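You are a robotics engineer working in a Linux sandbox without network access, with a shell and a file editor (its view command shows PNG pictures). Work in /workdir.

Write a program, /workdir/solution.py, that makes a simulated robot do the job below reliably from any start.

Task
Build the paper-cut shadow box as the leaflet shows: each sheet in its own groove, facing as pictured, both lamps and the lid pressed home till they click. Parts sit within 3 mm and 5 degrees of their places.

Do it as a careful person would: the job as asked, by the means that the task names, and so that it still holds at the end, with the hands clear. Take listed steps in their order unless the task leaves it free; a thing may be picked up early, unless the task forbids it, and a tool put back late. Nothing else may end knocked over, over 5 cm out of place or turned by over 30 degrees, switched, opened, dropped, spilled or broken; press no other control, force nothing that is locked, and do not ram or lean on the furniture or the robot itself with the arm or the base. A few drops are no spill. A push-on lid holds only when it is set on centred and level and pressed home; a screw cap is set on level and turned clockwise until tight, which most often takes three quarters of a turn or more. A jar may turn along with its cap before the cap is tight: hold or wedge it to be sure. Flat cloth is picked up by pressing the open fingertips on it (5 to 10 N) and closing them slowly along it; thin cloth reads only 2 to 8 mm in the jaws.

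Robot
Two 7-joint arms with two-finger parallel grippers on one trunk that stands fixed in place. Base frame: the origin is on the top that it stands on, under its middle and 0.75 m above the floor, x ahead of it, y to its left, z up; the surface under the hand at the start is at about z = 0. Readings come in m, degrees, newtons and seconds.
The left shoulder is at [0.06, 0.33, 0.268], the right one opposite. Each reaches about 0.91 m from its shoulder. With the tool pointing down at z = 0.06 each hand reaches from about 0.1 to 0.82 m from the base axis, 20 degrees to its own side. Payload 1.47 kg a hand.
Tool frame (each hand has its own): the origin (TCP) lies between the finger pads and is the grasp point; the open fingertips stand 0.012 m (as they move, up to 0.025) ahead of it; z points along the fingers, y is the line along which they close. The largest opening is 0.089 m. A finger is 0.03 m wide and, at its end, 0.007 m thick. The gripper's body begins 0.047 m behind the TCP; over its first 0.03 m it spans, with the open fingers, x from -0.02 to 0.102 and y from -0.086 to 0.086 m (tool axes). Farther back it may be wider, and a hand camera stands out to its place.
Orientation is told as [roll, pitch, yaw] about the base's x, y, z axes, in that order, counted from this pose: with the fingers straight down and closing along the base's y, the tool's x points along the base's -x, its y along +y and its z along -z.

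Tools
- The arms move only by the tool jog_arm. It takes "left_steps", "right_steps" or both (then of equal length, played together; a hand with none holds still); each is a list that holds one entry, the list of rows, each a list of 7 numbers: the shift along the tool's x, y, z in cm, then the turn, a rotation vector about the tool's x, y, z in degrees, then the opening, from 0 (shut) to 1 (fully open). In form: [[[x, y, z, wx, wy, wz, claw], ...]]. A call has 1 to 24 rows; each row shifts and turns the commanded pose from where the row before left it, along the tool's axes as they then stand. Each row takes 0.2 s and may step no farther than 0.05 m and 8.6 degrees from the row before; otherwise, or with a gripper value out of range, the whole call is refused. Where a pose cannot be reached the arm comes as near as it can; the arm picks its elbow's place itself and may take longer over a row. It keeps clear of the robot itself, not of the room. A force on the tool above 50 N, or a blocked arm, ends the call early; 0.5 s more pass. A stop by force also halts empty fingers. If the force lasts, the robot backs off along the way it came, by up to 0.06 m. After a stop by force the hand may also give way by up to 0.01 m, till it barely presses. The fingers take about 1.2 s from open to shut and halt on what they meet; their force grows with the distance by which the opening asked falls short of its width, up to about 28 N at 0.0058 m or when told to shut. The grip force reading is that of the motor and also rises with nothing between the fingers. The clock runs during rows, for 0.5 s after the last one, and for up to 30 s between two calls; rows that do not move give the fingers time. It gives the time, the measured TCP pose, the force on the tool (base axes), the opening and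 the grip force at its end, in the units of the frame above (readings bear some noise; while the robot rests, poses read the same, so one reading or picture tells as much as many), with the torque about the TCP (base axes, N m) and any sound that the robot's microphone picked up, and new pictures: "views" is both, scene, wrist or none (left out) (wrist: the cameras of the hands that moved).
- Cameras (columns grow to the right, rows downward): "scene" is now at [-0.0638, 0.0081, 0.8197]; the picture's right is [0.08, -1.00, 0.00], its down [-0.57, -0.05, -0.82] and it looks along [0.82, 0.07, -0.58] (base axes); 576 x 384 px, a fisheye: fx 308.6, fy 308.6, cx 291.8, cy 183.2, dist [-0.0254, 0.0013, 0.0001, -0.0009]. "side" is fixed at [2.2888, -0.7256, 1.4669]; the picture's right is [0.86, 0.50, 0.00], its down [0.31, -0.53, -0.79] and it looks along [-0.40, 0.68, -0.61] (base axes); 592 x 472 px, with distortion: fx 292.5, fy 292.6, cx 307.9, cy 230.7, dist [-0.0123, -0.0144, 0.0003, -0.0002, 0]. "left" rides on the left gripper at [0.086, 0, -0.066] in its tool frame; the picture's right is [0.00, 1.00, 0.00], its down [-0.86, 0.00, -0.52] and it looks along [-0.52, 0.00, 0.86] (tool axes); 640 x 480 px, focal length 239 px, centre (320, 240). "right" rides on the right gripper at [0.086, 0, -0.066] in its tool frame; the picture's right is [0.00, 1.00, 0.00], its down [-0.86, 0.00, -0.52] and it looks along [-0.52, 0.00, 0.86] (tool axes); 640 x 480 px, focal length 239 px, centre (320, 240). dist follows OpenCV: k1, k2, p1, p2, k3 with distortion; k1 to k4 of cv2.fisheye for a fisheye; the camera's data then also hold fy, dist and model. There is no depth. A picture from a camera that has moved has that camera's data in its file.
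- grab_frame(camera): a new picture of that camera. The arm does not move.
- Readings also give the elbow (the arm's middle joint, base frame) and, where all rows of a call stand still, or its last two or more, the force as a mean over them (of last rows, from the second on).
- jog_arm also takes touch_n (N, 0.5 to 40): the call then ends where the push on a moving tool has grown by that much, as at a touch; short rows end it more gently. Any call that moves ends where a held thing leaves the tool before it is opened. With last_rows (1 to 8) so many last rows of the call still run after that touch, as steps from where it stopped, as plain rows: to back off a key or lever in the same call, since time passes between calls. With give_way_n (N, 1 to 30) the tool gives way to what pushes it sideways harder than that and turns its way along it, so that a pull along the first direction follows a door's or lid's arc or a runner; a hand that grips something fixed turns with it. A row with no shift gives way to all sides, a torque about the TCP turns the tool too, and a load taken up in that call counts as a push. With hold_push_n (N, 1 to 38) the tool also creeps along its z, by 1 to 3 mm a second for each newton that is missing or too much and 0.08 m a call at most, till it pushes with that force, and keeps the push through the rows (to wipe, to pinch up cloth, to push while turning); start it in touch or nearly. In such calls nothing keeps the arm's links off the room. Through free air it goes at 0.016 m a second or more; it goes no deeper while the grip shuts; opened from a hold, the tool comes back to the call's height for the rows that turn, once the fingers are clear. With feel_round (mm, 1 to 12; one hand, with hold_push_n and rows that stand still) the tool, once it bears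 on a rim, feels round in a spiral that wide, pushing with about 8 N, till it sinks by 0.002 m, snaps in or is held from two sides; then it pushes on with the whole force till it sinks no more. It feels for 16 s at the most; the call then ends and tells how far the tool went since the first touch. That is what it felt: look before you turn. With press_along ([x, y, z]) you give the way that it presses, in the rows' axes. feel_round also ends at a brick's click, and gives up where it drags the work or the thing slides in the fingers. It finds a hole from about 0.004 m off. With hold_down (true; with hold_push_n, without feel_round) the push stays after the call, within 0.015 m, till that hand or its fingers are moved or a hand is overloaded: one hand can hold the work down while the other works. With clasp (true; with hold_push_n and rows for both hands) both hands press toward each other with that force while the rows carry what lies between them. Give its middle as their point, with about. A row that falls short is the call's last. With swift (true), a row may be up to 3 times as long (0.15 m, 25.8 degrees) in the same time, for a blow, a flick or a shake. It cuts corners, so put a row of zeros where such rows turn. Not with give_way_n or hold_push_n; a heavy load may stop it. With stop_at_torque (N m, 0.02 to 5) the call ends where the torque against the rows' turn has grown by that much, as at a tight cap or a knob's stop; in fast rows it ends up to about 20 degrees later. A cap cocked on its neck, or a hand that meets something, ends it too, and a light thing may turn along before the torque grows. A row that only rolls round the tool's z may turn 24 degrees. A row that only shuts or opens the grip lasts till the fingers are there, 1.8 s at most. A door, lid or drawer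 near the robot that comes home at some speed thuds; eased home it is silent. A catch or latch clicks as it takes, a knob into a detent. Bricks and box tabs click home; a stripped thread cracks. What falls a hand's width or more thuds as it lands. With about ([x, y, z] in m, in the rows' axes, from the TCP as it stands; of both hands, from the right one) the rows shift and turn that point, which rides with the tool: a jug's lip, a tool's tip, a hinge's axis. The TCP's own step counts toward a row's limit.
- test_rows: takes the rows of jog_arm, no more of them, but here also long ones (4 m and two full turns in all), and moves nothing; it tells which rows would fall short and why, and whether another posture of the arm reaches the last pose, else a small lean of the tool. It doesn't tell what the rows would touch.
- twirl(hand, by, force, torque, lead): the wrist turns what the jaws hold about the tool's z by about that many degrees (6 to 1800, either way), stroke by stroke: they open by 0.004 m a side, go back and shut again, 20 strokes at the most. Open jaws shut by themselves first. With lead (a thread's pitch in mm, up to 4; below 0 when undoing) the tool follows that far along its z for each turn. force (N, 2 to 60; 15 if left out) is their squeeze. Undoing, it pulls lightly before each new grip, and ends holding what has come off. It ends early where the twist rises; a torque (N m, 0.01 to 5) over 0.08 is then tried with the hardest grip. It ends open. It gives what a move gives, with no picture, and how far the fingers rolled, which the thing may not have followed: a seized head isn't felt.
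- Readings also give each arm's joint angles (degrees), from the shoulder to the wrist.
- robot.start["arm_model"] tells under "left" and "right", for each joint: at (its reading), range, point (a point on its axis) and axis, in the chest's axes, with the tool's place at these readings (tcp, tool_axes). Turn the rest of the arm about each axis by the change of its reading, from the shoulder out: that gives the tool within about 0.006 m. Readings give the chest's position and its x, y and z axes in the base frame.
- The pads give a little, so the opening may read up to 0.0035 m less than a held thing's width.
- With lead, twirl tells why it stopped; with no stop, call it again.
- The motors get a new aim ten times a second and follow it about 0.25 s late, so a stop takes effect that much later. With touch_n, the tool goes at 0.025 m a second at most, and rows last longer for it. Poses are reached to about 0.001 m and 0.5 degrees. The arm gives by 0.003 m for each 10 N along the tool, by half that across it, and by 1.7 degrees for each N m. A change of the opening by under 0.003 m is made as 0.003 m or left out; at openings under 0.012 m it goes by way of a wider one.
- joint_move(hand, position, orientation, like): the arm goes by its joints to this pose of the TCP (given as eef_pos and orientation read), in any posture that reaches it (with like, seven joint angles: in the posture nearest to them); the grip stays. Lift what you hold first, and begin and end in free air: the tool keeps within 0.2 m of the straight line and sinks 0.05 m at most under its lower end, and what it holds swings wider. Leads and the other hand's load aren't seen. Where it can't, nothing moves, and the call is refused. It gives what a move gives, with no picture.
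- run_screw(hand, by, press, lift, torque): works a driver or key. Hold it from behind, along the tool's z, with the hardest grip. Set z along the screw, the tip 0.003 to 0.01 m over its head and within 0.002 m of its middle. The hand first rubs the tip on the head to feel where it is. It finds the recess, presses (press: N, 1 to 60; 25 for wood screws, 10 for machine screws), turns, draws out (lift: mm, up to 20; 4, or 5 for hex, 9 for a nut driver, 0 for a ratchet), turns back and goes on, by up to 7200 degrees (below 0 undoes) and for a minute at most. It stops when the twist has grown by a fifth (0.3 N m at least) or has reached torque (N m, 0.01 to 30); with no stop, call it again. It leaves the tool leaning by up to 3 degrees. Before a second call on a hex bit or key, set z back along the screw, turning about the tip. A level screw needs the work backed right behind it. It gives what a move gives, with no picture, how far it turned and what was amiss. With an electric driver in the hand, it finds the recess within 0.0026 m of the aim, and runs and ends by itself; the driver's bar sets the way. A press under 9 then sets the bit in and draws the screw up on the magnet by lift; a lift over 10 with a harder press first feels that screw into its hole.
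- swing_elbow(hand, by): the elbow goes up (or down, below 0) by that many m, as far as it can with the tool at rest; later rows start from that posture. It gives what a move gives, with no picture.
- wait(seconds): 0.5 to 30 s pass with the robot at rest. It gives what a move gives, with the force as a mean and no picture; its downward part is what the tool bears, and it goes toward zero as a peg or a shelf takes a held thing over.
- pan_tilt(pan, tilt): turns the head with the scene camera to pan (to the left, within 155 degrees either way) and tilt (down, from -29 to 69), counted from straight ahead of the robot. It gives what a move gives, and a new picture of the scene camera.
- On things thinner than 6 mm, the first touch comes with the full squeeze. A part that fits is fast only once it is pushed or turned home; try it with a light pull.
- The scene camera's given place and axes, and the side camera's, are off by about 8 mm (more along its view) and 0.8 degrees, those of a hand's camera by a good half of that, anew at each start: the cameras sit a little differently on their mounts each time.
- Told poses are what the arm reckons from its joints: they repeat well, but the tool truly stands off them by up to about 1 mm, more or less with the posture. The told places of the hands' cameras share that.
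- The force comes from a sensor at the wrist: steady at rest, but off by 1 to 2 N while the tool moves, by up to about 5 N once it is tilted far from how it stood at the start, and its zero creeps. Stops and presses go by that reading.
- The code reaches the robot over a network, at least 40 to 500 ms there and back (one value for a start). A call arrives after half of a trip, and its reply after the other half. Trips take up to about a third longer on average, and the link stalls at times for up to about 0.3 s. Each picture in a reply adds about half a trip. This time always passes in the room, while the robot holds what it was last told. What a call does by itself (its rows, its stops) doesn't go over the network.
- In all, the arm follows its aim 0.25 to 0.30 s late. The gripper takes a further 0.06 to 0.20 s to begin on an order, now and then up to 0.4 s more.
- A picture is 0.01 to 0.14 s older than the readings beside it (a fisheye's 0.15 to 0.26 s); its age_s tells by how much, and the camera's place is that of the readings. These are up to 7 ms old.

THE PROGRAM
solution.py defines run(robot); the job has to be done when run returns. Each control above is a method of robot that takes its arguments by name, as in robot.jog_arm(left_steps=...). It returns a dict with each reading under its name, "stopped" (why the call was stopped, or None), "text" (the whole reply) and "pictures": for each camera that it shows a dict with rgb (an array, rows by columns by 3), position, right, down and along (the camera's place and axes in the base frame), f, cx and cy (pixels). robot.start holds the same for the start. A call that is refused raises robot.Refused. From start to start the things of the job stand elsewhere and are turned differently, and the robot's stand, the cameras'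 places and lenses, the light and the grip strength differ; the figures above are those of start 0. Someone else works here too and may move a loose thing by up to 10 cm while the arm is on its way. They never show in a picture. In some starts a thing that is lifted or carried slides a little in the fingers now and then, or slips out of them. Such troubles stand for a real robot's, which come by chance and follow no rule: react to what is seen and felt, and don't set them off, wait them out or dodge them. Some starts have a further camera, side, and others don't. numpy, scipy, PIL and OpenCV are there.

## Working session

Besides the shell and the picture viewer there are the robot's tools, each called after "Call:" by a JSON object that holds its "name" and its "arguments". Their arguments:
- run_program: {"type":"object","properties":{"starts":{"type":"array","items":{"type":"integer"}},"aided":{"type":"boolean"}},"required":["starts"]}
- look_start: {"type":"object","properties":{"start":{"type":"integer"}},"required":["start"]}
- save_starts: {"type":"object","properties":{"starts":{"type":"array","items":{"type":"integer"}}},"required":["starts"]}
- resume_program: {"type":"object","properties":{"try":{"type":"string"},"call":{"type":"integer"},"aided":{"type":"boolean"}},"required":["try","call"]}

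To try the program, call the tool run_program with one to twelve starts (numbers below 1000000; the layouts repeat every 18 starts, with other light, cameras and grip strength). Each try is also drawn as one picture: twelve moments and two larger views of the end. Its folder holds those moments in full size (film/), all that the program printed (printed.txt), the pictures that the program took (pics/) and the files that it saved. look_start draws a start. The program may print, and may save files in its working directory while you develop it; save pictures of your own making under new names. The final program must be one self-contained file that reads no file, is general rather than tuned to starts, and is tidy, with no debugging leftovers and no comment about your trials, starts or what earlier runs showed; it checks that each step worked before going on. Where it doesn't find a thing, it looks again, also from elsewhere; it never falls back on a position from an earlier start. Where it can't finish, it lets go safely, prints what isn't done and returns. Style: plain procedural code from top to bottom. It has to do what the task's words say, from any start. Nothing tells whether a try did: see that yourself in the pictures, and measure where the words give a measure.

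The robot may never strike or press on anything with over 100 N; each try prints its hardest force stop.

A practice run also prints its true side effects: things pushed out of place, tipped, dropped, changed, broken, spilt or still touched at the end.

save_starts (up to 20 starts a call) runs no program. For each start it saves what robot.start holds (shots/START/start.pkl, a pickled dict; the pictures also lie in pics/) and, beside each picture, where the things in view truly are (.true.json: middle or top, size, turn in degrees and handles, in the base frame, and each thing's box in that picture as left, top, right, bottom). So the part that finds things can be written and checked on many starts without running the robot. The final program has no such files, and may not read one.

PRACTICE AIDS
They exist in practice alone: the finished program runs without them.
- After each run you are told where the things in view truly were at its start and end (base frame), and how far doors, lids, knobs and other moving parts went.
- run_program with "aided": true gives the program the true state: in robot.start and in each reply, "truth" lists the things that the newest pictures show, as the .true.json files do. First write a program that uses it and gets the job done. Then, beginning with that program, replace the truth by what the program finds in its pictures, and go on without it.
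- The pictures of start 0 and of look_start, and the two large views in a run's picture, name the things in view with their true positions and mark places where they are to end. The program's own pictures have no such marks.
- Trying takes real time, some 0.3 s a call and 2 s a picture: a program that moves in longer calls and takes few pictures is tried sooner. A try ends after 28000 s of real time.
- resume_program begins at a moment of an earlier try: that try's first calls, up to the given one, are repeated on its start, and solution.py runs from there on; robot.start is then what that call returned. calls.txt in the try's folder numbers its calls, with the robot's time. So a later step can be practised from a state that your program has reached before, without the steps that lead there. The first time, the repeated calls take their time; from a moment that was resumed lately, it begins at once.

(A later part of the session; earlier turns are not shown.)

```bash
cd /workdir; cat src/a_head.py src/b_models.py src/c_motion.py
```

```text
"""Builds the paper-cut shadow box: two lamps, seven sheets, then the lid.

Each thing is a small edge model that is fitted to the pictures of the hand cameras. The left
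hand sets the lamps and the lid, the right hand the sheets, and the idle hand's camera watches.
Lengths are in mm, angles in degrees, and poses are 4 x 4 matrices in the base frame.
"""
from itertools import product
from types import SimpleNamespace

import cv2
import numpy as np
from numpy.linalg import inv, norm
from scipy.optimize import linear_sum_assignment
from scipy.spatial.transform import Rotation

# The leaflet's sheets, from the lamps to the front: colour, and the window's outline as seen
# from the front (to the right of the middle, and above the lower edge).
SHEETS = {
    "white diffuser": ((215, 215, 210), []),
    "orange sunset": ((205, 115, 45), [
        (-60, 50), (13, 50), (6, 58), (3, 69), (8, 82), (16, 88), (24, 90), (33, 88), (41, 81),
        (45, 69), (43, 59), (37, 50), (60, 50), (60, 95), (-14, 95), (-17, 87), (-25, 85),
        (-34, 78), (-43, 81), (-52, 76), (-60, 78)]),
    "purple mountain": ((110, 80, 135), [
        (-60, 64), (-39, 76), (-14, 55), (10, 66), (25, 54), (50, 71), (60, 65), (60, 95),
        (-60, 95)]),
    "green hill": ((75, 130, 70), [
        (-60, 38), (-35, 46), (-15, 48), (5, 46), (35, 36), (50, 32), (60, 32), (60, 95),
        (-60, 95)]),
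    "blue boat": ((45, 85, 140), [
        (-60, 26), (0, 25), (-3, 33), (14, 33), (14, 63), (33, 35), (33, 27), (60, 25), (60, 95),
        (-60, 95)]),
    "black fir": ((40, 40, 42), [
        (-60, 20), (-47, 75), (-33, 20), (-24, 52), (-17, 20), (-17, 12), (30, 16), (60, 14),
        (60, 95), (-60, 95)]),
    "gold pane": ((185, 145, 45), [(-62, 10), (62, 10), (62, 100), (-62, 100)]),
}
SYMMETRIC = ("white diffuser", "gold pane")
LAMPS = ("first lamp", "second lamp")
HANDS = ("left", "right")
OTHER = {"left": "right", "right": "left"}

# The frame's axes: x to its open front, y across it, z up from its foot.
FRAME_TOP, FRAME_FLOOR = 124, 12
GROOVES = [-20 + 13 * i for i in range(7)]
SOCKETS = [(-44, -36), (-44, 36)]
SOCKET_TOP = 24
SLOTS = [45 * i for i in range(-3, 4)]
RAIL_TOP, BOARD = 30, 12
SHEET_HEIGHT, LAMP_HEIGHT, LID_HEIGHT, LID_SKIRT = 110, 98, 39, 8
CORNERS = [(-72, 0), (72, 0), (72, SHEET_HEIGHT), (-72, SHEET_HEIGHT)]

FULL_OPENING = 88.7
FINGERTIP = 25  # how far the shut fingers stand ahead of the TCP
CAMERA = (86.3, 0, -66.5)
ALOFT = 145  # this far over its groove, even a sheet that has slid in the fingers clears the frame
HIGH = 330  # with the TCP this high, the fingers are clear of all that stands on the table

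S = SimpleNamespace()  # what the program knows; filled in by begin()


class Trouble(Exception):
    """A step did not work."""


class Blocked(Exception):
    """An arm cannot go where it should."""


class Wedged(Trouble):
    """The fingers cannot get at a thing where it lies."""


class Lost(Trouble):
    """A thing is not where it was."""

    def __init__(self, name):
        super().__init__(f"the {name} is not where it was")
        self.name = name


# ---------------------------------------------------------------- poses

def shift(*xyz):
    pose = np.eye(4)
    pose[:3, 3] = np.ravel(xyz)
    return pose


def turn(*rotation_vector):
    pose = np.eye(4)
    pose[:3, :3] = Rotation.from_rotvec(np.radians(np.ravel(rotation_vector))).as_matrix()
    return pose


def turned_to(axes):
    return turn(Rotation.from_matrix(np.transpose(axes)).as_rotvec(degrees=True))


def twist(six):
    return shift(six[:3]) @ turn(six[3:])


def untwist(pose):
    return np.r_[pose[:3, 3], Rotation.from_matrix(pose[:3, :3]).as_rotvec(degrees=True)]


def apply(pose, points):
    return np.asarray(points) @ pose[:3, :3].T + pose[:3, 3]


def heading(pose):
    return np.degrees(np.arctan2(pose[1, 0], pose[0, 0]))


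def slant(pose):
    return np.degrees(np.arccos(np.clip(pose[2, 2], -1, 1)))


def level(pose):
    return shift(pose[:3, 3]) @ turn(0, 0, heading(pose))


def raised(pose, by):
    return shift(0, 0, by) @ pose


def wrap(angle, period=360):
    return (angle + period / 2) % period - period / 2


def tool(yaw, lean=0):
    """A downward tool, turned by yaw, with its tip swung toward its camera's side by lean."""
    return turn(0, 0, yaw) @ turn(0, 180 + lean, 0)


# ---------------------------------------------------------------- models

def line(a, b, fine=False, step=5):
    """Edge samples, one a row: point, tangent, and whether it is a fine detail."""
    a, b = np.array(a, float), np.array(b, float)
    count = max(2, round(norm(b - a) / step))
    points = a + np.outer((np.arange(count) + 0.5) / count, b - a)
    return np.c_[points, np.tile((b - a) / norm(b - a), (count, 1)), np.full(count, fine)]


def ring(x, y, z, radius, fine=False):
    angle = np.linspace(0, 2 * np.pi, 32, endpoint=False)
    c, s, zero = np.cos(angle), np.sin(angle), np.zeros(32)
    return np.c_[x + radius * c, y + radius * s, z + zero, -s, c, zero, zero + fine]


def box(xs, ys, zs):
    return np.sort([xs, ys, zs]).T


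def model(edges=(), boxes=(), rods=(), arcs=(), rim=None):
    """rods (radius, from, to) and arcs (radius, z, near side?) lie round the z axis."""
    return SimpleNamespace(edges=np.vstack([np.zeros((0, 7)), *edges]), rods=rods, arcs=arcs,
                           boxes=np.array(boxes, float), rim=rim)


def frame_model():
    top, floor = FRAME_TOP, FRAME_FLOOR
    edges = [line((x, -73, z), (x, 73, z))
             for x, z in ((-70, top), (-64, top), (-64, floor), (70, floor), (-70, 0), (70, 0))]
    boxes = [box((-70, -64), (-73, 73), (0, top)), box((-70, 70), (-85, 85), (0, floor))]
    ribs = zip([-30] + [x + 1.75 for x in GROOVES], [x - 1.75 for x in GROOVES] + [70])
    for back, front in ribs:
        for s in (-1, 1):
            boxes.append(box((back, front), (68 * s, 73 * s), (0, top - 3)))
            edges.append(line((back + 2, 68 * s, top), (front - 2, 68 * s, top), True))
            for x, inward in ((back, 2), (front, -2)):
                edges.append(line((x + inward, 68 * s, top), (x + inward, 73 * s, top), True))
                edges.append(line((x, 68 * s, floor + 4), (x, 68 * s, top - 6), True, 14))
    for s in (-1, 1):
        boxes.append(box((-70, 70), (73 * s, 85 * s), (0, top)))
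        edges += [line((-70, y * s, z), (70, y * s, z)) for y, z in ((85, top), (73, top), (85, 0))]
        edges += [line((x, 73 * s, floor), (x, 73 * s, top), step=8) for x in (-70, -64)]
        for x in (-70, 70):
            edges.append(line((x, 73 * s, top), (x, 85 * s, top), step=3))
            edges.append(line((x, 85 * s, 0), (x, 85 * s, top), step=8))
    for x, y in SOCKETS:
        edges += [ring(x, y, SOCKET_TOP, 13.1, True), ring(x, y, SOCKET_TOP, 8.3, True)]
    return model(edges, boxes)


def rack_model(filled):
    edges, boxes = [], []
    for back, front in zip(SLOTS, SLOTS[1:]):
        for s in (-1, 1):
            boxes.append(box((back + 2, front - 2), (60 * s, 72 * s), (0, RAIL_TOP)))
            edges += [line((back + 4, y * s, z), (front - 4, y * s, z), step=8)
                      for y in (60, 72) for z in (0, RAIL_TOP)]
            edges += [line((x, 60 * s, RAIL_TOP), (x, 72 * s, RAIL_TOP))
                      for x in (back + 3.8, front - 3.8)]
    for x in SLOTS if filled else []:
        boxes.append(box((x - 1.3, x + 1.3), (-72, 72), (0, SHEET_HEIGHT)))
        for side in (x - 1.3, x + 1.3):
            edges.append(line((side, -72, SHEET_HEIGHT), (side, 72, SHEET_HEIGHT), step=10))
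        for y in (-72, 72):
            edges.append(line((x, y, RAIL_TOP), (x, y, SHEET_HEIGHT), step=12))
    return model(edges, boxes)


def sheet_model(window):
    """x is across the sheet, z up from its lower edge; the rim runs with the card on its left."""
    rim = []
    for corners in (CORNERS, window[::-1]):
        rim += [line((0, *a), (0, *b), step=4) for a, b in zip(corners, corners[1:] + corners[:1])]
    return model(boxes=[box((-1.3, 1.3), (-72, 72), (0, SHEET_HEIGHT))], rim=np.vstack(rim))


def sheet_points(name):
    """Points on a sheet's card, and points in its window."""
    points = np.array([(0, y, z) for y in np.linspace(-67, 67, 23) for z in np.linspace(5, 105, 18)])
    window = np.float32(SHEETS[name][1] or [(0, -50)])
    inside = np.array([cv2.pointPolygonTest(window, point[1:], True) for point in points])
    return points[inside < -2], points[inside > 2]


def lid_model():
    corners = [(-75.7, -90.8), (75.7, -90.8), (75.7, 90.8), (-75.7, 90.8)]
    edges = [line((*corners[i - 1], z), (*corners[i], z), z == 0) for i in range(4) for z in (0, 14)]
    boxes = [box((-75.7, 75.7), (-90.8, 90.8), (0, 14)), box((-7, 7), (-7, 7), (14, 36))]
    return model(edges, boxes, rods=[(13, 20, 36)], arcs=[(12.4, 37.5, False)])


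def lamp_model():
    return model(boxes=[box((-7.3, 7.3), (-7.3, 7.3), (15, 95))],
                 rods=[(11, 15, 49), (10.55, 53, 94)],
                 arcs=[(7.6, 0.9, True), (10.7, 50.5, True), (8.8, 97.6, False)])


def hand_boxes(opening):
    """The gripper in the tool's axes; the first box is its camera."""
    half = opening / 2
    tip = FINGERTIP - 13 * (opening / FULL_OPENING) ** 2.5
    boxes = [box((0, 102), (-22, 22), (-110, -58)), box((-22, 22), (-48, 48), (-80, -47)),
             box((-42, 42), (-48, 48), (-250, -72))]
    for s in (-1, 1):
        for depth, thick, near, far in ((15, 7, 0, 17), (16, 11, 17, 37), (18, 18, 37, 50)):
            boxes.append(box((-depth, depth), (s * half, s * (half + thick)), (tip - far, tip - near)))
        boxes.append(box((-19, 19), (s * half * 0.6, s * (36 + half * 0.8)), (-60, tip - 50)))
    return np.array(boxes)


MODELS = {"frame": frame_model(), "rack": rack_model(False), "filled rack": rack_model(True),
          "lid": lid_model(), **{name: lamp_model() for name in LAMPS},
          **{name: sheet_model(window) for name, (_, window) in SHEETS.items()}}

# In the rack's axes: the room that the leaning leaflet may take, and the board on its table.
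LEAFLET = [box((-600, x), (-80, 560), (-BOARD, z)) for x, z in ((-192, 90), (-252, 180), (-317, 270))]
GROUND = [box((-165, 165), (-110, 590), (-200, 0)), box((-900, 900), (-900, 1200), (-200, -BOARD))]

# Where each part belongs in the frame's axes, in the leaflet's order.
HOMES = {**{name: shift(*socket, FRAME_FLOOR) for name, socket in zip(LAMPS, SOCKETS)},
         **{name: shift(x, 0, FRAME_FLOOR) for name, x in zip(SHEETS, GROOVES)},
         "lid": shift(0, 0, FRAME_TOP - LID_SKIRT)}


def outline(name, eye):
    """The edge samples that a thing shows to an eye at that place of the thing's own axes."""
    shape = MODELS[name]
    parts = [shape.edges]
    away = max(norm(eye[:2]), 15)
    toward = eye[:2] / away
    for radius, low, high in shape.rods:
        for s in (-1, 1):
            k = radius / away
            x, y = radius * (k * toward + s * np.sqrt(1 - k * k) * toward[::-1] * (-1, 1))
            parts.append(line((x, y, low), (x, y, high), step=3))
    for radius, z, near in shape.arcs:
        arc = ring(0, 0, z, radius)
        facing = arc[:, :2] @ toward / radius
        parts.append(arc[facing > 0.35] if near else arc[facing < -0.1])
    if shape.rim is not None and abs(eye[0]) < 0.08 * norm(eye - (0, 0, 55)):
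        # seen edge-on, a sheet shows only the edge that is turned to the eye
        a, b = min(zip(CORNERS, CORNERS[1:] + CORNERS[:1]), key=lambda side: norm(np.mean(side, 0) - eye[1:]))
        parts += [line((x, *a), (x, *b), step=10) for x in (-1.3, 1.3)]
    elif shape.rim is not None:
        ray = eye - shape.rim[:, :3]
        # how many pixels wide the sheet's cut edge looks; below zero where it is turned away
        wide = 620 * (np.cross(shape.rim[:, 3:6], (1, 0, 0)) * ray).sum(1) / (ray * ray).sum(1)
        for x in (-1.3, 1.3):
            facing = (eye[0] - x) * x > 0
            shown = (wide < 0) | (wide > 2.5) if facing else wide > 0
            parts.append(shape.rim[shown] + (x, 0, 0, 0, 0, 0, 0))
    return np.vstack(parts)


def bodies_of(things, but=None):
    return [(pose, MODELS[name].boxes) for name, pose in things.items() if name != but]


def depth_in(points, bodies):
    """How deep each point lies in the bodies, each a pose with boxes; below zero if outside."""
    depth = np.full(points.shape[:-1], -np.inf)
    for pose, boxes in bodies:
        own = apply(inv(pose), points)
        for low, high in boxes:
            depth = np.maximum(depth, np.minimum(own - low, high - own).min(-1))
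    return depth


def hidden(eye, points, bodies):
    """Which points lie behind one of the bodies, each a pose with boxes."""
    blocked = np.zeros(len(points), bool)
    for pose, boxes in bodies:
        origin = apply(inv(pose), eye)
        pace = (1 / ((points - eye) @ pose[:3, :3] + 1e-9)).T.astype(np.float32)
        enter, leave = 0, 1
        for axis in range(3):
            low = np.outer(np.float32(boxes[:, 0, axis] + 0.4 - origin[axis]), pace[axis])
            high = np.outer(np.float32(boxes[:, 1, axis] - 0.4 - origin[axis]), pace[axis])
            enter = np.maximum(enter, np.minimum(low, high))
            leave = np.minimum(leave, np.maximum(low, high))
        blocked |= (enter < leave).any(0)
    return blocked


# ---------------------------------------------------------------- moving

def begin(robot):
    S.robot, S.reading, S.snaps = robot, robot.start, 0
    S.things, S.stores, S.held, S.done = {}, {}, {}, []
    S.aim = {hand: tcp(hand) for hand in HANDS}
    S.claw = {hand: min(1.0, opening(hand) / FULL_OPENING) for hand in HANDS}
    S.mount, S.arm = {}, {}
    for hand in HANDS:
        S.mount[hand] = inv(tcp(hand)) @ told_camera(robot.start["pictures"][hand])
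        arm = robot.start["arm_model"][hand]
        chest = np.array(robot.start["chest position"])
        joints = 1000 * (chest + arm["point"])
        end = shift(1000 * (chest + arm["tcp"])) @ turned_to(arm["tool_axes"])
        wrist = apply(inv(end), joints[5])
        S.arm[hand] = SimpleNamespace(
            joints=joints, axes=np.array(arm["axis"]), angles=np.array(arm["at"]), end=end,
            limits=np.array(arm["range"]), shoulder=joints[1], offset=norm(wrist[:2]),
            length=-wrist[2], span=norm(joints[3] - joints[1]) + norm(joints[5] - joints[3]))


def told_camera(picture):
    return shift(1000 * np.array(picture["position"])) @ turned_to(
        [picture["right"], picture["down"], picture["along"]])


def tcp(hand):
    roll, pitch, yaw = S.reading[hand + "_orientation"]
    return (shift(1000 * np.array(S.reading[hand + "_eef_pos"])) @ turn(0, 0, yaw)
            @ turn(0, pitch, 0) @ turn(roll, 0, 0) @ tool(0))


def opening(hand):
    return 1000 * S.reading[hand + "_opening"]


def spare_reach(hand, pose):
    arm = S.arm[hand]
    x, y, z = apply(inv(pose), arm.shoulder)
    return arm.span - np.hypot(np.hypot(x, y) - arm.offset, z + arm.length)


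def within_reach(hand, pose, pivot=None, spare=12, axis=None):
    """The pose, tipped toward the shoulder about the pivot as far as the arm needs."""
    pivot = pose[:3, 3] if pivot is None else pivot
    inward = np.cross((0, 0, 1), S.arm[hand].shoulder - pivot)
    axis = inward / norm(inward) if axis is None else axis * np.sign(axis @ inward)
    for angle in np.arange(0, 50, 0.25):
        tipped = shift(pivot) @ turn(angle * axis) @ shift(-pivot) @ pose
        if spare_reach(hand, tipped) >= spare:
            return tipped
    raise Blocked(f"the {hand} arm cannot reach that far")


def easy_yaw(hand, point, yaw):
    """The nearest yaw at which the wrist is well short of its stop, so that the elbow stays in."""
    x, y = point[:2] - S.arm[hand].shoulder[:2]
    bearing = np.degrees(np.arctan2(y, x))
    return bearing + np.clip((yaw - bearing) % 360, 35, 325)


def posture(hand, pose):
    """The joint angles for a pose with the elbow upright, or None if there are no easy ones."""
    arm = S.arm[hand]
    x, y, _ = apply(pose, (0, 0, -arm.length)) - arm.shoulder
    angles = np.array([np.degrees(np.arctan2(y, x)) * arm.axes[0, 2], 10, 0, 100, 0, 85, 0])
    for _ in range(25):
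        link, lines = np.eye(4), []
        for point, axis, change in zip(arm.joints, arm.axes, angles - arm.angles):
            lines.append((apply(link, point), link[:3, :3] @ axis))
            link = link @ shift(point) @ turn(change * axis) @ shift(-point)
        end = link @ arm.end
        miss = np.r_[(pose - end)[:3, 3], 5 * untwist(pose @ inv(end))[3:]]
        if norm(miss) < 1:
            angles = wrap(angles)
            easy = (angles > arm.limits[:, 0] + 2) & (angles < arm.limits[:, 1] - 2)
            return angles if easy.all() and angles[5] > 15 and angles[3] > 15 else None
        slopes = np.array([np.r_[np.radians(np.cross(axis, end[:3, 3] - point)), 5 * axis]
                           for point, axis in lines])
        slopes[2] = 0
        step = slopes @ np.linalg.solve(slopes.T @ slopes + 0.01 * np.eye(6), miss)
        angles = angles + step * min(1, 25 / abs(step[:6]).max())
    return None


def straight_rows(start, goal, step):
    way = untwist(inv(start) @ goal)
    count = int(max(norm(way[:3]) / step, norm(way[3:]) / 8)) + 1
    return [untwist(inv(twist(way * i / count)) @ twist(way * (i + 1) / count)) / (10, 10, 10, 1, 1, 1)
            for i in range(count)]


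def rows_through(hand, goals, step):
    rows, start = [], S.aim[hand]
    for goal in goals:
        way = untwist(inv(start) @ goal)
        stages = int(norm(way[3:]) / 30) + 1
        between = [within_reach(hand, start @ twist(way * i / stages)) for i in range(1, stages)]
        for pose in between + [goal]:
            rows += straight_rows(start, pose, step)
            start = pose
    return rows


def note(reading):
    """Takes in a reply and checks that what was held still is. Tells why the call was stopped."""
    S.reading = reading
    S.snaps += any(word in reading["text"].partition("heard:")[2] for word in ("snap", "click"))
    for hand, (name, grip, width) in S.held.items():
        S.things[name] = tcp(hand) @ grip
        if opening(hand) < width / 2:
            del S.held[hand]
            S.aim = {hand: tcp(hand) for hand in HANDS}
            raise Lost(name)
    return reading["stopped"]


def cut_short(stopped):
    """Whether a call met nothing and was only ended by word of a slip, which may come a call late."""
    if "left the tool" not in (stopped or ""):
        return False
    S.aim = {hand: tcp(hand) for hand in HANDS}
    note(S.robot.wait(seconds=0.5))
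    return True


def jog(rows, **options):
    """Plays rows (a list for each hand) and tells why the call was stopped, if it was."""
    steps = {hand + "_steps": [[[*map(float, row), S.claw[hand]] for row in hand_rows]]
             for hand, hand_rows in rows.items()}
    return note(S.robot.jog_arm(**steps, **options))


def move(hand, *goals, step=40, touch=None):
    """Moves the TCP through the poses; tells whether it got there without being stopped."""
    rows = rows_through(hand, goals, step)
    options = {"touch_n": touch} if touch else {}
    stopped = None
    while rows and not stopped:
        stopped = jog({hand: rows[:24]}, **options)
        rows = rows[24:]
    if cut_short(stopped):
        return move(hand, *goals, step=step, touch=touch)
    miss = untwist(inv(goals[-1]) @ tcp(hand))
    if stopped or norm(miss[:3]) > 2.5 or norm(miss[3:]) > 1:
        S.aim[hand] = tcp(hand)
    else:
        S.aim[hand] = goals[-1] @ twist(0.3 * miss)
    return not stopped


def travel(hand, *goals, step=40):
    """A move through free air, which has to arrive."""
    for _ in range(3):
        if not move(hand, *goals, step=step):
            raise Blocked(f"the {hand} arm was stopped on its way")
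        miss = untwist(inv(goals[-1]) @ tcp(hand))
        if norm(miss[:3]) < 2.5 and norm(miss[3:]) < 1:
            return
        goals = goals[-1:]
    if norm(miss[:3]) > 15:
        raise Blocked(f"the {hand} arm does not get there")


def above(hand, pose, height):
    return within_reach(hand, raised(pose, height - pose[2, 3])) if pose[2, 3] < height else pose


def upright(hand, pose):
    return within_reach(hand, shift(pose[:3, 3]) @ tool(heading(pose) + 180))


def swing(hand, goal):
    """Goes by the joints to a pose high above the table, or nearly so, with the elbow upright."""
    for pose in [within_reach(hand, end @ turn(0, 0, spin))
                 for end in (goal, upright(hand, goal)) for spin in (0, 16, -16)]:
        angles = posture(hand, pose)
        if angles is None:
            continue
        orientation = Rotation.from_matrix((pose @ tool(0))[:3, :3]).as_euler("xyz", degrees=True)
        try:
            reading = S.robot.joint_move(hand=hand, position=(pose[:3, 3] / 1000).tolist(),
                                         orientation=orientation.tolist(), like=angles.tolist())
        except S.robot.Refused:
            continue
        stopped = note(reading)
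        if cut_short(stopped):
            return swing(hand, goal)
        if stopped:
            raise Blocked(f"the {hand} arm was stopped on its way")
        S.aim[hand] = tcp(hand)
        return
    raise Blocked(f"the {hand} arm finds no way there")


def go_over(hand, goal, height=HIGH):
    """Up to that height, across, and down to the goal. Wide turns are made high up."""
    angles = posture(hand, above(hand, goal, height))
    if angles is None or (abs(angles - S.reading[hand + "_joint angles"]) > (60, 60, 45, 80, 75, 60, 100)).any():
        height = max(height, HIGH)
        start = above(hand, S.aim[hand], height)
        travel(hand, start, upright(hand, start))
        swing(hand, above(hand, goal, height))
    travel(hand, above(hand, S.aim[hand], height), above(hand, goal, height), goal)


def park(hand):
    side = 1 if hand == "left" else -1
    go_over(hand, shift(480, 370 * side, HIGH) @ tool(90 * side))


def set_fingers(hand, width):
    claw = float(np.clip(width / FULL_OPENING, 0, 1))
    if claw != S.claw[hand]:
        S.claw[hand] = claw
        jog({hand: [np.zeros(6)]})
```

```bash
cd /workdir; cat src/d_vision.py src/e_find.py
```

```text
# ---------------------------------------------------------------- seeing

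# How far a fit may shift and turn a thing, along and about its own axes (if held, the tool's).
STANDING = (20, 20, 2, 0.3, 0.3, 10)
LYING = (20, 20, 10, 5, 5, 10)
SLOTTED = (1.5, 6, 0.5, 0.3, 1.5, 1.5)
LOOSE = (10, 10, 10, 8, 8, 8)
IN_GROOVE = (0.3, 0.5, 1, 0.5, 0.1, 0.1)
IN_HAND = (8, 0.5, 8, 0.15, 8, 0.3)
FAIR, SURE = 0.6, 0.8  # the share of a thing's edges that a fit finds
DIRECTIONS = 12
TINT = 60


def look(*hands):
    """A view from each hand's camera. The first hand's readings are the ones that count."""
    jog({hand: [np.zeros(6)] for hand in hands}, views="wrist")
    return [make_view(hand, S.reading["pictures"][hand], hand != hands[0]) for hand in hands]


def make_view(hand, picture, other=False):
    view = SimpleNamespace(
        hand=hand, tcp=tcp(hand), nudge=np.zeros(6),
        f=picture["f"], centre=np.array([picture["cx"], picture["cy"]]) - 0.5,
        give=np.repeat((1.5, 0.3) if other else (0.2, 0.05), 3),
        hands=[(tcp(h), hand_boxes(opening(h))[int(h == hand):]) for h in HANDS])
    return showing(view, picture["rgb"])


def showing(view, image):
    image = cv2.GaussianBlur(np.float32(image), (0, 0), 0.5)
    dx, dy = (np.atleast_3d(cv2.Sobel(image, -1, *order, scale=1 / 8)) for order in ((1, 0), (0, 1)))
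    return SimpleNamespace(**{**vars(view), "image": image, "dx": dx, "dy": dy, "maps": None})


def colour_gap(a, b):
    gap = np.log(np.add(a, 15) / np.add(b, 15))
    return norm(gap - 0.7 * gap.mean(-1, keepdims=True), axis=-1)


def tinted(view, known):
    """The view with a picture that is bright only where it shows that colour."""
    return showing(view, TINT * np.exp(-(colour_gap(view.image, known) / 0.35) ** 2))


def camera(view):
    return view.tcp @ S.mount[view.hand] @ twist(view.nudge)


def pixels(view, seen):
    return view.f * seen[..., :2] / np.maximum(seen[..., 2:], 1) + view.centre


def sample(image, spots):
    spots = spots.astype(np.float32)
    return np.atleast_3d(cv2.remap(image, spots[..., 0], spots[..., 1], cv2.INTER_CUBIC,
                                   borderMode=cv2.BORDER_REPLICATE))


def in_sight(view, points, things):
    eye = camera(view)
    seen = apply(inv(eye), points)
    shown = (seen[:, 2] > 20) & (abs(pixels(view, seen) - view.centre) < view.centre - 4).all(1)
    shown[shown] = ~hidden(eye[:3, 3], points[shown], view.hands + bodies_of(things))
    return shown


def seen_at(view, points, things):
    """What the picture shows at those of the points that are in sight."""
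    if not len(points):
        return points
    shown = sample(view.image, pixels(view, apply(inv(camera(view)), points))[None])[0]
    return shown[in_sight(view, points, things)]


def visible_edges(view, name, things):
    edges = outline(name, (inv(things[name]) @ camera(view))[:3, 3])
    others = {thing: pose for thing, pose in things.items() if thing != name or name not in SHEETS}
    return edges[in_sight(view, apply(things[name], edges[:, :3]), others)]


def nearest_edges(view, spots, normals, width):
    """Along each normal, the distance to the likeliest picture edge, and its strength."""
    steps = np.arange(-width - 0.5, width + 0.75, 0.5)
    probes = spots[:, None] + steps[:, None] * normals[:, None]
    dx, dy = sample(view.dx, probes), sample(view.dy, probes)
    nx, ny = normals.T[:, :, None, None]
    across, along = norm(dx * nx + dy * ny, axis=2), norm(dx * ny - dy * nx, axis=2)
    before, middle, after = across[:, :-2], across[:, 1:-1], across[:, 2:]
    peak = (middle >= before) & (middle > after) & (middle > 3) & (middle > 2 * along[:, 1:-1])
    merit = peak * np.sqrt(middle) * np.exp(-(steps[1:-1] / width) ** 2)
    best = np.arange(len(spots)), merit.argmax(1)
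    bend = np.minimum(before[best] - 2 * middle[best] + after[best], -1e-6)
    distance = steps[1:-1][best[1]] + np.clip((before[best] - after[best]) / bend, -1, 1) / 4
    return distance, middle[best] * peak[best]


def edge_errors(view, pose, pivot, edges, width):
    """The edges' errors in pixels, their weights, and how the errors change with a twist of the
    thing (about the pivot) and of the camera."""
    relative = inv(camera(view)) @ pose
    seen = apply(relative, edges[:, :3])
    spots = pixels(view, seen)
    tangents = pixels(view, apply(relative, edges[:, :3] + 0.1 * edges[:, 3:6])) - spots
    normals = tangents[:, ::-1] * (-1, 1) / (norm(tangents, axis=1, keepdims=True) + 1e-9)
    distance, strength = nearest_edges(view, spots, normals, width)
    slope = np.c_[normals, -(normals * seen[:, :2]).sum(1) / seen[:, 2]] * view.f / seen[:, 2:]
    own, lever = slope @ (relative @ pivot)[:3, :3], apply(inv(pivot), edges[:, :3])
    return (-distance, np.minimum(strength / 10, 1), np.c_[own, np.radians(np.cross(lever, own))],
            -np.c_[slope, np.radians(np.cross(seen, slope))])


def edges_found(view, name, things):
    """For each of a thing's edge samples in sight, whether the picture has an edge there."""
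    edges = visible_edges(view, name, things)
    if not len(edges):
        return np.zeros(0, bool)
    error, weight, _, _ = edge_errors(view, things[name], np.eye(4), edges, 1.5)
    return (weight > 0) & (abs(error) < 1)


def fit(views, guesses, widths=(5, 3, 2, 1.5), calibrate=False):
    """Fits things, given as {name: (pose, give)}, to the views' edges. Returns their poses and
    the share of their edges that was found. With calibrate, the camera's mount is fitted too."""
    names = list(guesses)
    things = {**S.things, **{name: pose for name, (pose, _) in guesses.items()}}
    give = np.concatenate([g for _, g in guesses.values()] + [view.give for view in views]
                          + [np.repeat((8, 1.0), 3)])
    moved = np.concatenate([np.zeros(6 * len(names))] + [view.nudge for view in views] + [np.zeros(6)])
    pivots = {name: np.eye(4) for name in names}
    pivots.update({name: inv(grip) for name, grip, _ in S.held.values()})
    for width in widths:
        blocks, weights, errors, hits = [np.zeros((0, len(give)))], [[]], [[]], []
        for v, view in enumerate(views):
            for n, name in enumerate(names):
                edges = visible_edges(view, name, things)
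                edges = edges[edges[:, 6] == 0] if width > 2 else edges
                if len(edges) < 12:
                    continue
                error, weight, by_thing, by_camera = edge_errors(
                    view, things[name], pivots[name], edges, width)
                hits += list(((weight > 0) & (abs(error) < 1))[edges[:, 6] == 0])
                block = np.zeros((len(edges), len(give) // 6, 6))
                block[:, n], block[:, len(names) + v], block[:, -1] = by_thing, by_camera, by_camera * calibrate
                blocks.append(block.reshape(len(edges), -1))
                weights.append(weight)
                errors.append(error)
        slopes, weight, error = np.vstack(blocks), np.concatenate(weights), np.concatenate(errors)
        step = np.zeros(len(give))
        for softness in (width, width / 2, width / 3, width / 4, width / 4):
            trust = weight / (1 + ((error + slopes @ step) / max(softness, 0.5)) ** 2)
            step = -np.linalg.solve(slopes.T @ (slopes * trust[:, None]) + np.diag(give ** -2.0),
                                    slopes.T @ (trust * error) + moved / give ** 2)
        moved += step
        steps = step.reshape(-1, 6)
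        for name, change in zip(names, steps):
            things[name] = things[name] @ pivots[name] @ twist(change) @ inv(pivots[name])
        for view, change in zip(views, steps[len(names):]):
            view.nudge = view.nudge + change
        if calibrate:
            S.mount[views[0].hand] = S.mount[views[0].hand] @ twist(steps[-1])
    return {name: things[name] for name in names}, sum(hits) / max(len(hits), 30)


def fit_one(views, name, pose, give, widths=(5, 3, 2, 1.5)):
    """Fits one thing and leaves the views as they were. Returns its pose and the share found."""
    copies = [SimpleNamespace(**vars(view)) for view in views]
    poses, share = fit(copies, {name: (pose, give)}, widths)
    return poses[name], share


def edge_maps(view):
    """For each direction, how near each pixel is to an edge that runs that way, less the mean
    over all directions, so that clutter earns nothing."""
    if view.maps is None:
        strongest = (view.dx ** 2 + view.dy ** 2).argmax(2)[..., None]
        dx, dy = (np.take_along_axis(d, strongest, 2)[..., 0] for d in (view.dx, view.dy))
        edges = cv2.Canny(np.int16(8 * dx), np.int16(8 * dy), 24, 48, L2gradient=True) > 0
        direction = np.degrees(np.arctan2(dy, dx)) + 90
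        maps = []
        for angle in np.arange(DIRECTIONS) * 180 / DIRECTIONS:
            runs = edges & (abs(wrap(direction - angle, 180)) < 14)
            distance = cv2.distanceTransform(np.uint8(~runs), cv2.DIST_L2, 3)
            maps.append(np.exp(-(np.minimum(distance, 20) / 4) ** 2))
        view.maps = np.pad(np.int8(127 * (maps - np.mean(maps, 0))), ((0, 0), (1, 1), (1, 1)))
    return view.maps


def rate(view, edges, poses):
    """For each of many poses, how well the edges lie on the picture's edges."""
    relative = np.float32(inv(camera(view)) @ poses)
    axes = relative[:, :3, :3]
    x, y, z = np.moveaxis(axes @ np.float32(edges[:, :3].T) + relative[:, :3, 3:], 1, 0)
    tx, ty, tz = np.moveaxis(axes @ np.float32(edges[:, 3:6].T), 1, 0)
    z = np.maximum(z, 1)
    maps = edge_maps(view)
    direction = np.rint(np.arctan2(ty * z - y * tz, tx * z - x * tz) * (DIRECTIONS / np.pi))
    column = np.clip(view.f * x / z + np.float32(view.centre[0] + 1.5), 0, maps.shape[2] - 1)
    row = np.clip(view.f * y / z + np.float32(view.centre[1] + 1.5), 0, maps.shape[1] - 1)
    return maps[direction.astype(int) % DIRECTIONS, row.astype(int), column.astype(int)].mean(1)


def spread(about, reach, spin, pitch=6):
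    """Batches of level poses within reach (mm) and spin (degrees) of a pose."""
    across = np.arange(-(min(reach, 50) // pitch), min(reach, 50) // pitch + 1) * pitch
    offsets = np.array([shift(x, y, 0) for x in across for y in across])
    centres = np.arange(-np.ceil(reach / 100 - 0.5), np.ceil(reach / 100 - 0.5) + 1) * 100
    return (offsets @ shift(x, y, 0) @ level(about) @ turn(0, 0, yaw) for x in centres
            for y in centres for yaw in np.arange(-(spin // 6), spin // 6 + 1) * 6)


def slides(hand):
    """Batches of the poses to which the held thing may have slid between the fingers."""
    offsets = np.array([shift(x, 0, z) for x in range(-18, 19, 3) for z in range(-18, 19, 3)])
    return [tcp(hand) @ offsets @ turn(0, angle, 0) @ S.held[hand][1] for angle in range(-24, 25, 3)]


def search(views, name, batches, give, keep=6):
    """Fits that start from the likeliest of many poses, the best fit first. The poses of a batch
    lie so close together that they show the same edges."""
    poses, scores = [], []
    for batch in batches:
        rating = np.zeros(len(batch))
        for view in views:
            edges = visible_edges(view, name, {name: batch[len(batch) // 2]})
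            edges = edges[edges[:, 6] == 0]
            if len(edges) >= 20:
                rating += rate(view, edges[::len(edges) // 70 + 1], batch) * len(edges) ** 0.25
        best = np.argsort(-rating)[:3]
        poses += list(batch[best])
        scores += list(rating[best])
    picks = []
    for i in np.argsort(scores)[::-1]:
        gaps = [untwist(inv(pose) @ poses[i]) for pose in picks]
        if all(norm(gap[:3]) > 8 or norm(gap[3:]) > 8 for gap in gaps):
            picks.append(poses[i])
        if len(picks) == keep:
            break
    fits = [fit_one(views, name, pose, give, (7, 5, 3, 2, 1.5)) for pose in picks]
    return sorted(fits, key=lambda found: -found[1])


def segments(view):
    """The picture's longer straight edges, each as its two ends."""
    found = cv2.createLineSegmentDetector().detect(np.uint8(2 * view.image))[0]
    return [] if found is None else [ends for ends in found.reshape(-1, 2, 2) if norm(ends[0] - ends[1]) > 20]


def loose_lines(views, region):
    """Lines in space near a place that all views show and that belong to no known thing."""
    unit, heights = line((0, 0, 0), (0, 1, 0), step=0.1), np.arange(0, 265, 4.0)
    lines, scores = [], []
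    for view in views:
        eye = camera(view)
        for ends in segments(view):
            rays = np.c_[(ends - view.centre) / view.f, (1, 1)] @ eye[:3, :3].T
            a, b = (eye[:3, 3] + np.outer((heights - eye[2, 3]) / min(ray[2], -1e-3), ray) for ray in rays)
            a, b = np.repeat(a, len(heights), 0), np.tile(b, (len(heights), 1))
            length = norm(b - a, axis=1)
            near = (length > 30) & (length < 190) & (depth_in((a + b) / 2, [region]) > 0)
            if near.any():
                spans = np.tile(np.eye(4), (near.sum(), 1, 1))
                spans[:, :3, 1], spans[:, :3, 3] = (b - a)[near], a[near]
                rating = sum(rate(other, unit, spans) for other in views if other is not view)
                lines.append((a[near][rating.argmax()], b[near][rating.argmax()]))
                scores.append(rating.max() * length[near][rating.argmax()] ** 0.3)
    lines = np.reshape(lines, (-1, 2, 3))[np.argsort(scores)[::-1]]
    return lines[depth_in(lines.mean(1), bodies_of(S.things)) < -3][:120]


def rectangles(views, lines, width, height):
    """The likeliest rectangles with a side on one of the lines; each lies across its x axis."""
    corners = np.array([(0, -1, -1), (0, 1, -1), (0, 1, 1), (0, -1, 1)]) * (0, width / 2, height / 2)
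    rim = np.vstack([line(corners[i - 1], corners[i], step=12) for i in range(4)])
    swings = np.array([turn(0, angle, 0) for angle in range(0, 360, 4)])
    found = []
    for a, b in lines:
        along, length = (b - a) / norm(b - a), norm(b - a)
        start = shift(a) @ turn(Rotation.align_vectors(along, (0, 1, 0))[0].as_rotvec(degrees=True))
        poses = np.vstack([start @ swings @ shift(0, y, other / 2) @ turn(quarter, 0, 0)
                           for side, other, quarter in ((width, height, 0), (height, width, 90))
                           for y in (side / 2, length / 2, length - side / 2)])
        rating = sum(rate(view, rim, poses) for view in views)
        found += [(rating[i], poses[i]) for i in np.argsort(-rating)[:3]]
    picks = []
    for _, pose in sorted(found, key=lambda entry: -entry[0]):
        if all(norm((pose - pick)[:3, 3]) > 5 or abs(pose[:3, 0] @ pick[:3, 0]) < 0.995 for pick in picks):
            picks.append(pose)
    return picks[:14]


# ---------------------------------------------------------------- finding the things

MIDDLE = (570, 0, 70)  # of the table's part in front of the robot


def vantage(hand, target, yaw, lean, distance):
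    """A pose from which the hand's camera has the target in plain view."""
    pose = (shift(target) @ tool(easy_yaw(hand, target, yaw), lean) @ turn(0, -15, 0)
            @ shift(0, 0, -distance) @ turn(0, 15, 0) @ inv(shift(CAMERA)))
    return within_reach(hand, pose, np.array(target))


def place(name, pose):
    """Notes where a thing is; the parts in the frame go with it."""
    S.things[name] = pose
    if name == "frame":
        S.things.update({part: pose @ HOMES[part] for part in S.done})
    for hand, (held, _, width) in S.held.items():
        if held == name:
            S.held[hand] = name, inv(tcp(hand)) @ pose, width


def spot(views, name, give, batches=None):
    """Finds a thing where it was or, if it was moved, nearby."""
    pose, share = fit_one(views, name, S.things[name], give)
    if share < SURE:
        for near, better in search(views, name, batches or spread(S.things[name], 130, 24), give):
            if better > share + 0.07:
                pose, share = near, better
    if share < FAIR:
        raise Lost(name)
    place(name, pose)


def seek(hand, name, about, reach, spin, give):
    """Searches widely for a thing, from one place after another, and confirms it from a second."""
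    target = (*about[:2, 3], 70)
    yaws = (0, 90, 180) if hand == "left" else (-90, -180, 0)
    candidate = None
    for distance, yaw in [(distance, yaw) for distance in (440, 360) for yaw in yaws]:
        go_over(hand, vantage(hand, target, yaw, 0, distance))
        views = look(hand)
        pose, share = search(views, name, spread(about, reach, spin), give, 10)[0]
        if share > SURE or share > FAIR and candidate is not None and norm(
                (pose - candidate)[:3, 3]) < 15:
            return place(name, pose)
        candidate = pose if share > FAIR else candidate
    raise Trouble(f"the {name} is nowhere to be seen")


def calibrate(hand, attitudes):
    """Looks at the frame from several sides to find how the camera sits on the hand."""
    for _ in range(4):
        views, seen = [], []
        for yaw, lean in attitudes:
            go_over(hand, vantage(hand, apply(S.things["frame"], (0, 0, 70)), yaw, lean, 340))
            view, = look(hand)
            pose, share = search([view], "frame", spread(S.things["frame"], 130, 24), LYING)[0]
            if share > FAIR:
                place("frame", level(pose))
                views.append(view)
                seen.append(pose)
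        if len(views) < 4:
            continue
        for view, pose in zip(views, seen):
            view.nudge = untwist(inv(camera(view)) @ S.things["frame"] @ inv(pose) @ camera(view))
        mount = S.mount[hand]
        poses, share = fit(views, {"frame": (S.things["frame"], LYING)}, (3, 3, 3, 2, 2, 1.5, 1.5), True)
        if share > SURE and max(norm(view.nudge[:3]) for view in views) < 1:
            place("frame", poses["frame"])
            return views
        S.mount[hand] = mount
    raise Trouble("the pictures of the frame do not agree")


def rack_slots():
    return [S.things["rack"] @ shift(x, 0, 0) for x in SLOTS]


def find_sheets(views):
    """Finds the rack and tells its sheets apart by their colours."""
    frame = S.things["frame"]
    rack, share = search(views[:2], "filled rack", spread(frame @ shift(0, -250, 0), 130, 24), STANDING)[0]
    if share < FAIR:
        seek("right", "filled rack", frame, 350, 90, STANDING)
        rack, views = S.things.pop("filled rack"), look("right")
    rack, _ = fit_one(views, "filled rack", rack, STANDING)
    place("rack", rack)
    slots = rack_slots()
    border = [(0, y, SHEET_HEIGHT - 5) for y in range(-60, 61, 5)]
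    colours = [np.median(np.vstack([seen_at(view, apply(slot, border), {"frame": frame})
                                    for view in views]), 0) for slot in slots]
    gaps = [[colour_gap(seen, known) ** 2 for seen in colours] for known, _ in SHEETS.values()]
    for name, slot in zip(SHEETS, linear_sum_assignment(gaps)[1]):
        place(name, slots[slot])


def vacant(name, pose):
    """Whether a part would be clear of the other things there."""
    return depth_in(apply(pose, MODELS[name].boxes[-1].mean(0)), bodies_of(S.things, name)) < -8


def find_lamps(views):
    """Finds both lamps; the one that is easier to get is taken first."""
    about = S.things["rack"] @ shift(-90, 450, 0)
    found = search(views, LAMPS[0], spread(about, 150, 0, 4), STANDING, 16)
    for name in LAMPS:
        lamps = [pose for pose, share in found if share > FAIR and vacant(name, pose)]
        place(name, lamps[0] if lamps else about)
        if not lamps:
            find_again("left", name)
    lamps = sorted((S.things[name] for name in LAMPS), key=lambda lamp: (slant(lamp) > 45, lamp[1, 3]))
    S.things.update(zip(LAMPS, lamps))


def survey():
    for hand in HANDS:
        set_fingers(hand, FULL_OPENING)
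    park("right")
    seek("left", "frame", shift(*MIDDLE[:2], 12), 250, 180, LYING)
    left = calibrate("left", ((0, -20), (45, 15), (120, 0), (180, 20), (270, 10)))
    go_over("left", vantage("left", apply(S.things["frame"], (-100, 200, 50)), 150, 10, 340))
    left += look("left")
    park("left")
    right = calibrate("right", ((-10, -10), (-60, 35), (-120, 0), (-180, 15), (-90, 10)))
    go_over("right", vantage("right", apply(S.things["frame"], (0, -250, 50)), -90, 10, 340))
    find_sheets(look("right") + right[::-1])
    seek("left", "lid", S.things["frame"] @ shift(0, 250, 0), 250, 90, LYING)
    place("lid", fit_one(left, "lid", S.things["lid"], LYING)[0])
    find_lamps(left[-3:])


def look_round(hand, about):
    """Views of a place from four sides, with the other hand out of the way."""
    park(OTHER[hand])
    set_fingers(hand, FULL_OPENING)
    views = []
    for yaw in (0, 90, 180, 270) if hand == "left" else (0, -90, -180, -270):
        pose = shift(*about[:2], 300) @ tool(easy_yaw(hand, about, yaw)) @ shift(80, 0, 0)
        go_over(hand, within_reach(hand, pose, np.array([*about[:2], 150])))
        views += look(hand)
    return views


def evidence(views, tints, name, pose):
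    """How much the pictures speak for a sheet at that pose: by its edges, and by its colour."""
    card, window = (apply(pose, points) for points in sheet_points(name))
    by_edges = by_colour = 0
    if np.sum(depth_in(card, bodies_of(S.things) + [(S.things["rack"], LEAFLET)]) > 2) > 2:
        return -np.inf, -np.inf
    for view, tint in zip(views, tints):
        by_edges += np.sum(edges_found(view, name, {**S.things, name: pose}) - 0.5)
        eye = (inv(pose) @ camera(view))[:3, 3]
        on_card, in_window = (seen_at(tint, points, S.things) / TINT for points in (card, window))
        by_colour += abs(eye[0]) / norm(eye) * (np.sum(on_card - 0.25) - np.sum(in_window) / 2)
    return by_edges, by_colour


def merit(views, tints, name, pose):
    by_edges, by_colour = evidence(views, tints, name, pose)
    return by_edges + min(by_colour, 2 * by_edges) if by_edges > 28 and by_colour > 1 else 0


def fallen_sheet(views, name, last):
    """Finds a sheet in any pose. Where its window doesn't tell, it has tipped the way that it went."""
    tints = [tinted(view, SHEETS[name][0]) for view in views]
    region = S.things["rack"], [box((-212, 268), (-320, 540), (-15, 260))]
    ways = [shift(0, 0, SHEET_HEIGHT / 2) @ turn(0, 0, a) @ turn(b, 0, 0) @ shift(0, 0, -SHEET_HEIGHT / 2)
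            for a in (0, 180) for b in (0, 180)]
    middles = rectangles(tints, loose_lines(tints, region), 144, SHEET_HEIGHT)
    loose = [middle @ shift(0, 0, -SHEET_HEIGHT / 2) @ way for middle in middles for way in ways]
    loose.sort(key=lambda pose: -evidence(views, tints, name, pose)[1])
    found = []
    for poses, give, weight in ((loose[:14], LOOSE, 1), (rack_slots(), SLOTTED, 1.1), (
            [S.things["frame"] @ HOMES[sheet] for sheet in SHEETS], IN_GROOVE, 1.3)):
        poses = [fit_one(views, name, pose, give)[0] for pose in poses]
        found += [(weight * merit(views, tints, name, pose), pose) for pose in poses]
    score, best = max(found, key=lambda entry: entry[0])
    if not score:
        return None
    went = (best @ shift(0, 0, SHEET_HEIGHT / 2) - last @ shift(0, 0, SHEET_HEIGHT / 2))[:3, 3]
    rolled = turn(np.clip(np.cross((0, 0, 1), went), -45, 45)) @ last
    return max((best @ way for way in ways), key=lambda pose: (20 + np.sum((pose * rolled)[:3, :3]))
               * (1 if name in SYMMETRIC else merit(views, tints, name, pose)))


def lamp_coloured(views, pose):
    """Whether the pictures show a cream top on a grey body at that pose."""
    warmth = []
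    for heights in (range(36, 49, 2), range(56, 90, 4)):
        colours = [(0, 0, 0)]
        for view in views:
            toward = (inv(pose) @ camera(view))[:2, 3]
            side = [(*(11 * toward / norm(toward)), z) for z in heights]
            colours += list(seen_at(view, apply(pose, side), S.things))
        red, _, blue = np.median(colours, 0) + 15
        warmth.append(np.log(red / blue))
    return warmth[1] - warmth[0] > 0.06


def leaning_lids():
    """Batches of the poses in which the lid may lean on the frame's left wall, or on its corners."""
    slopes = [S.things["frame"] @ shift(-70 * np.sign(skew), 85, FRAME_TOP) @ turn(0, 0, skew)
              @ turn(-tilt, 0, 0) @ shift(35 * np.sign(skew), FRAME_TOP / np.sin(np.radians(tilt)) - 90, 0)
              for tilt in range(36, 81, 5) for skew in range(-30, 31, 10)]
    return (slope @ batch for slope in slopes for batch in spread(np.eye(4), 50, 90))


def fallen_part(views, name, about):
    """Finds a lamp or the lid near a place, in each way that it may have come to rest."""
    rests = ([(0, 0, 0), (FRAME_FLOOR, 0, 0), (2, 20, 180), (11, 90, 180), (11 - BOARD, 90, 180)]
             if name in LAMPS else [(z, 0, 90) for z in (0, FRAME_TOP - LID_SKIRT, FRAME_TOP)])
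    found = [] if name in LAMPS else search(views, name, leaning_lids(), LOOSE, 10)
    for z, tilt, spin in rests:
        batches = spread(shift(*about[:2], S.things["rack"][2, 3] + z), 150, spin)
        found += search(views, name, (batch @ turn(0, tilt, 0) for batch in batches), LYING, 10)
    for pose, share in sorted(found, key=lambda fitted: -fitted[1]):
        if vacant(name, pose) and (share > 0.45 and lamp_coloured(views, pose) if name in LAMPS else share > FAIR):
            return pose
    return None


def follow_board(views):
    """Finds the rack and its sheets anew. If the board has slid, all on it has gone along."""
    before = S.things["rack"]
    rack, share = search(views, "rack", spread(before, 20, 6, 4), STANDING)[0]
    if share > FAIR:
        S.things = {name: rack @ inv(before) @ pose for name, pose in S.things.items()}
    for name in [name for name in SHEETS if name in S.things and name not in S.done]:
        pose, share = fit_one(views, name, S.things[name], SLOTTED)
        if share > FAIR:
            place(name, pose)


def find_again(hand, name):
    """Looks for a thing that has slipped out of the fingers or was moved."""
    last = S.things[name]
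    if name == "frame":
        park(hand)
        return seek(OTHER[hand], name, last, 200, 45, STANDING)
    about = (last + S.stores.get(name, last))[:3, 3] / 2
    for target in (about, last[:3, 3], about - (0, 150, 0) if name in SHEETS else about + (0, 150, 0)):
        views = look_round(hand, target)
        del S.things[name]
        if name in SHEETS:
            follow_board(views)
        pose = fallen_sheet(views, name, last) if name in SHEETS else fallen_part(views, name, target)
        S.things[name] = last if pose is None else pose
        if pose is not None:
            return
    raise Lost(name)
```

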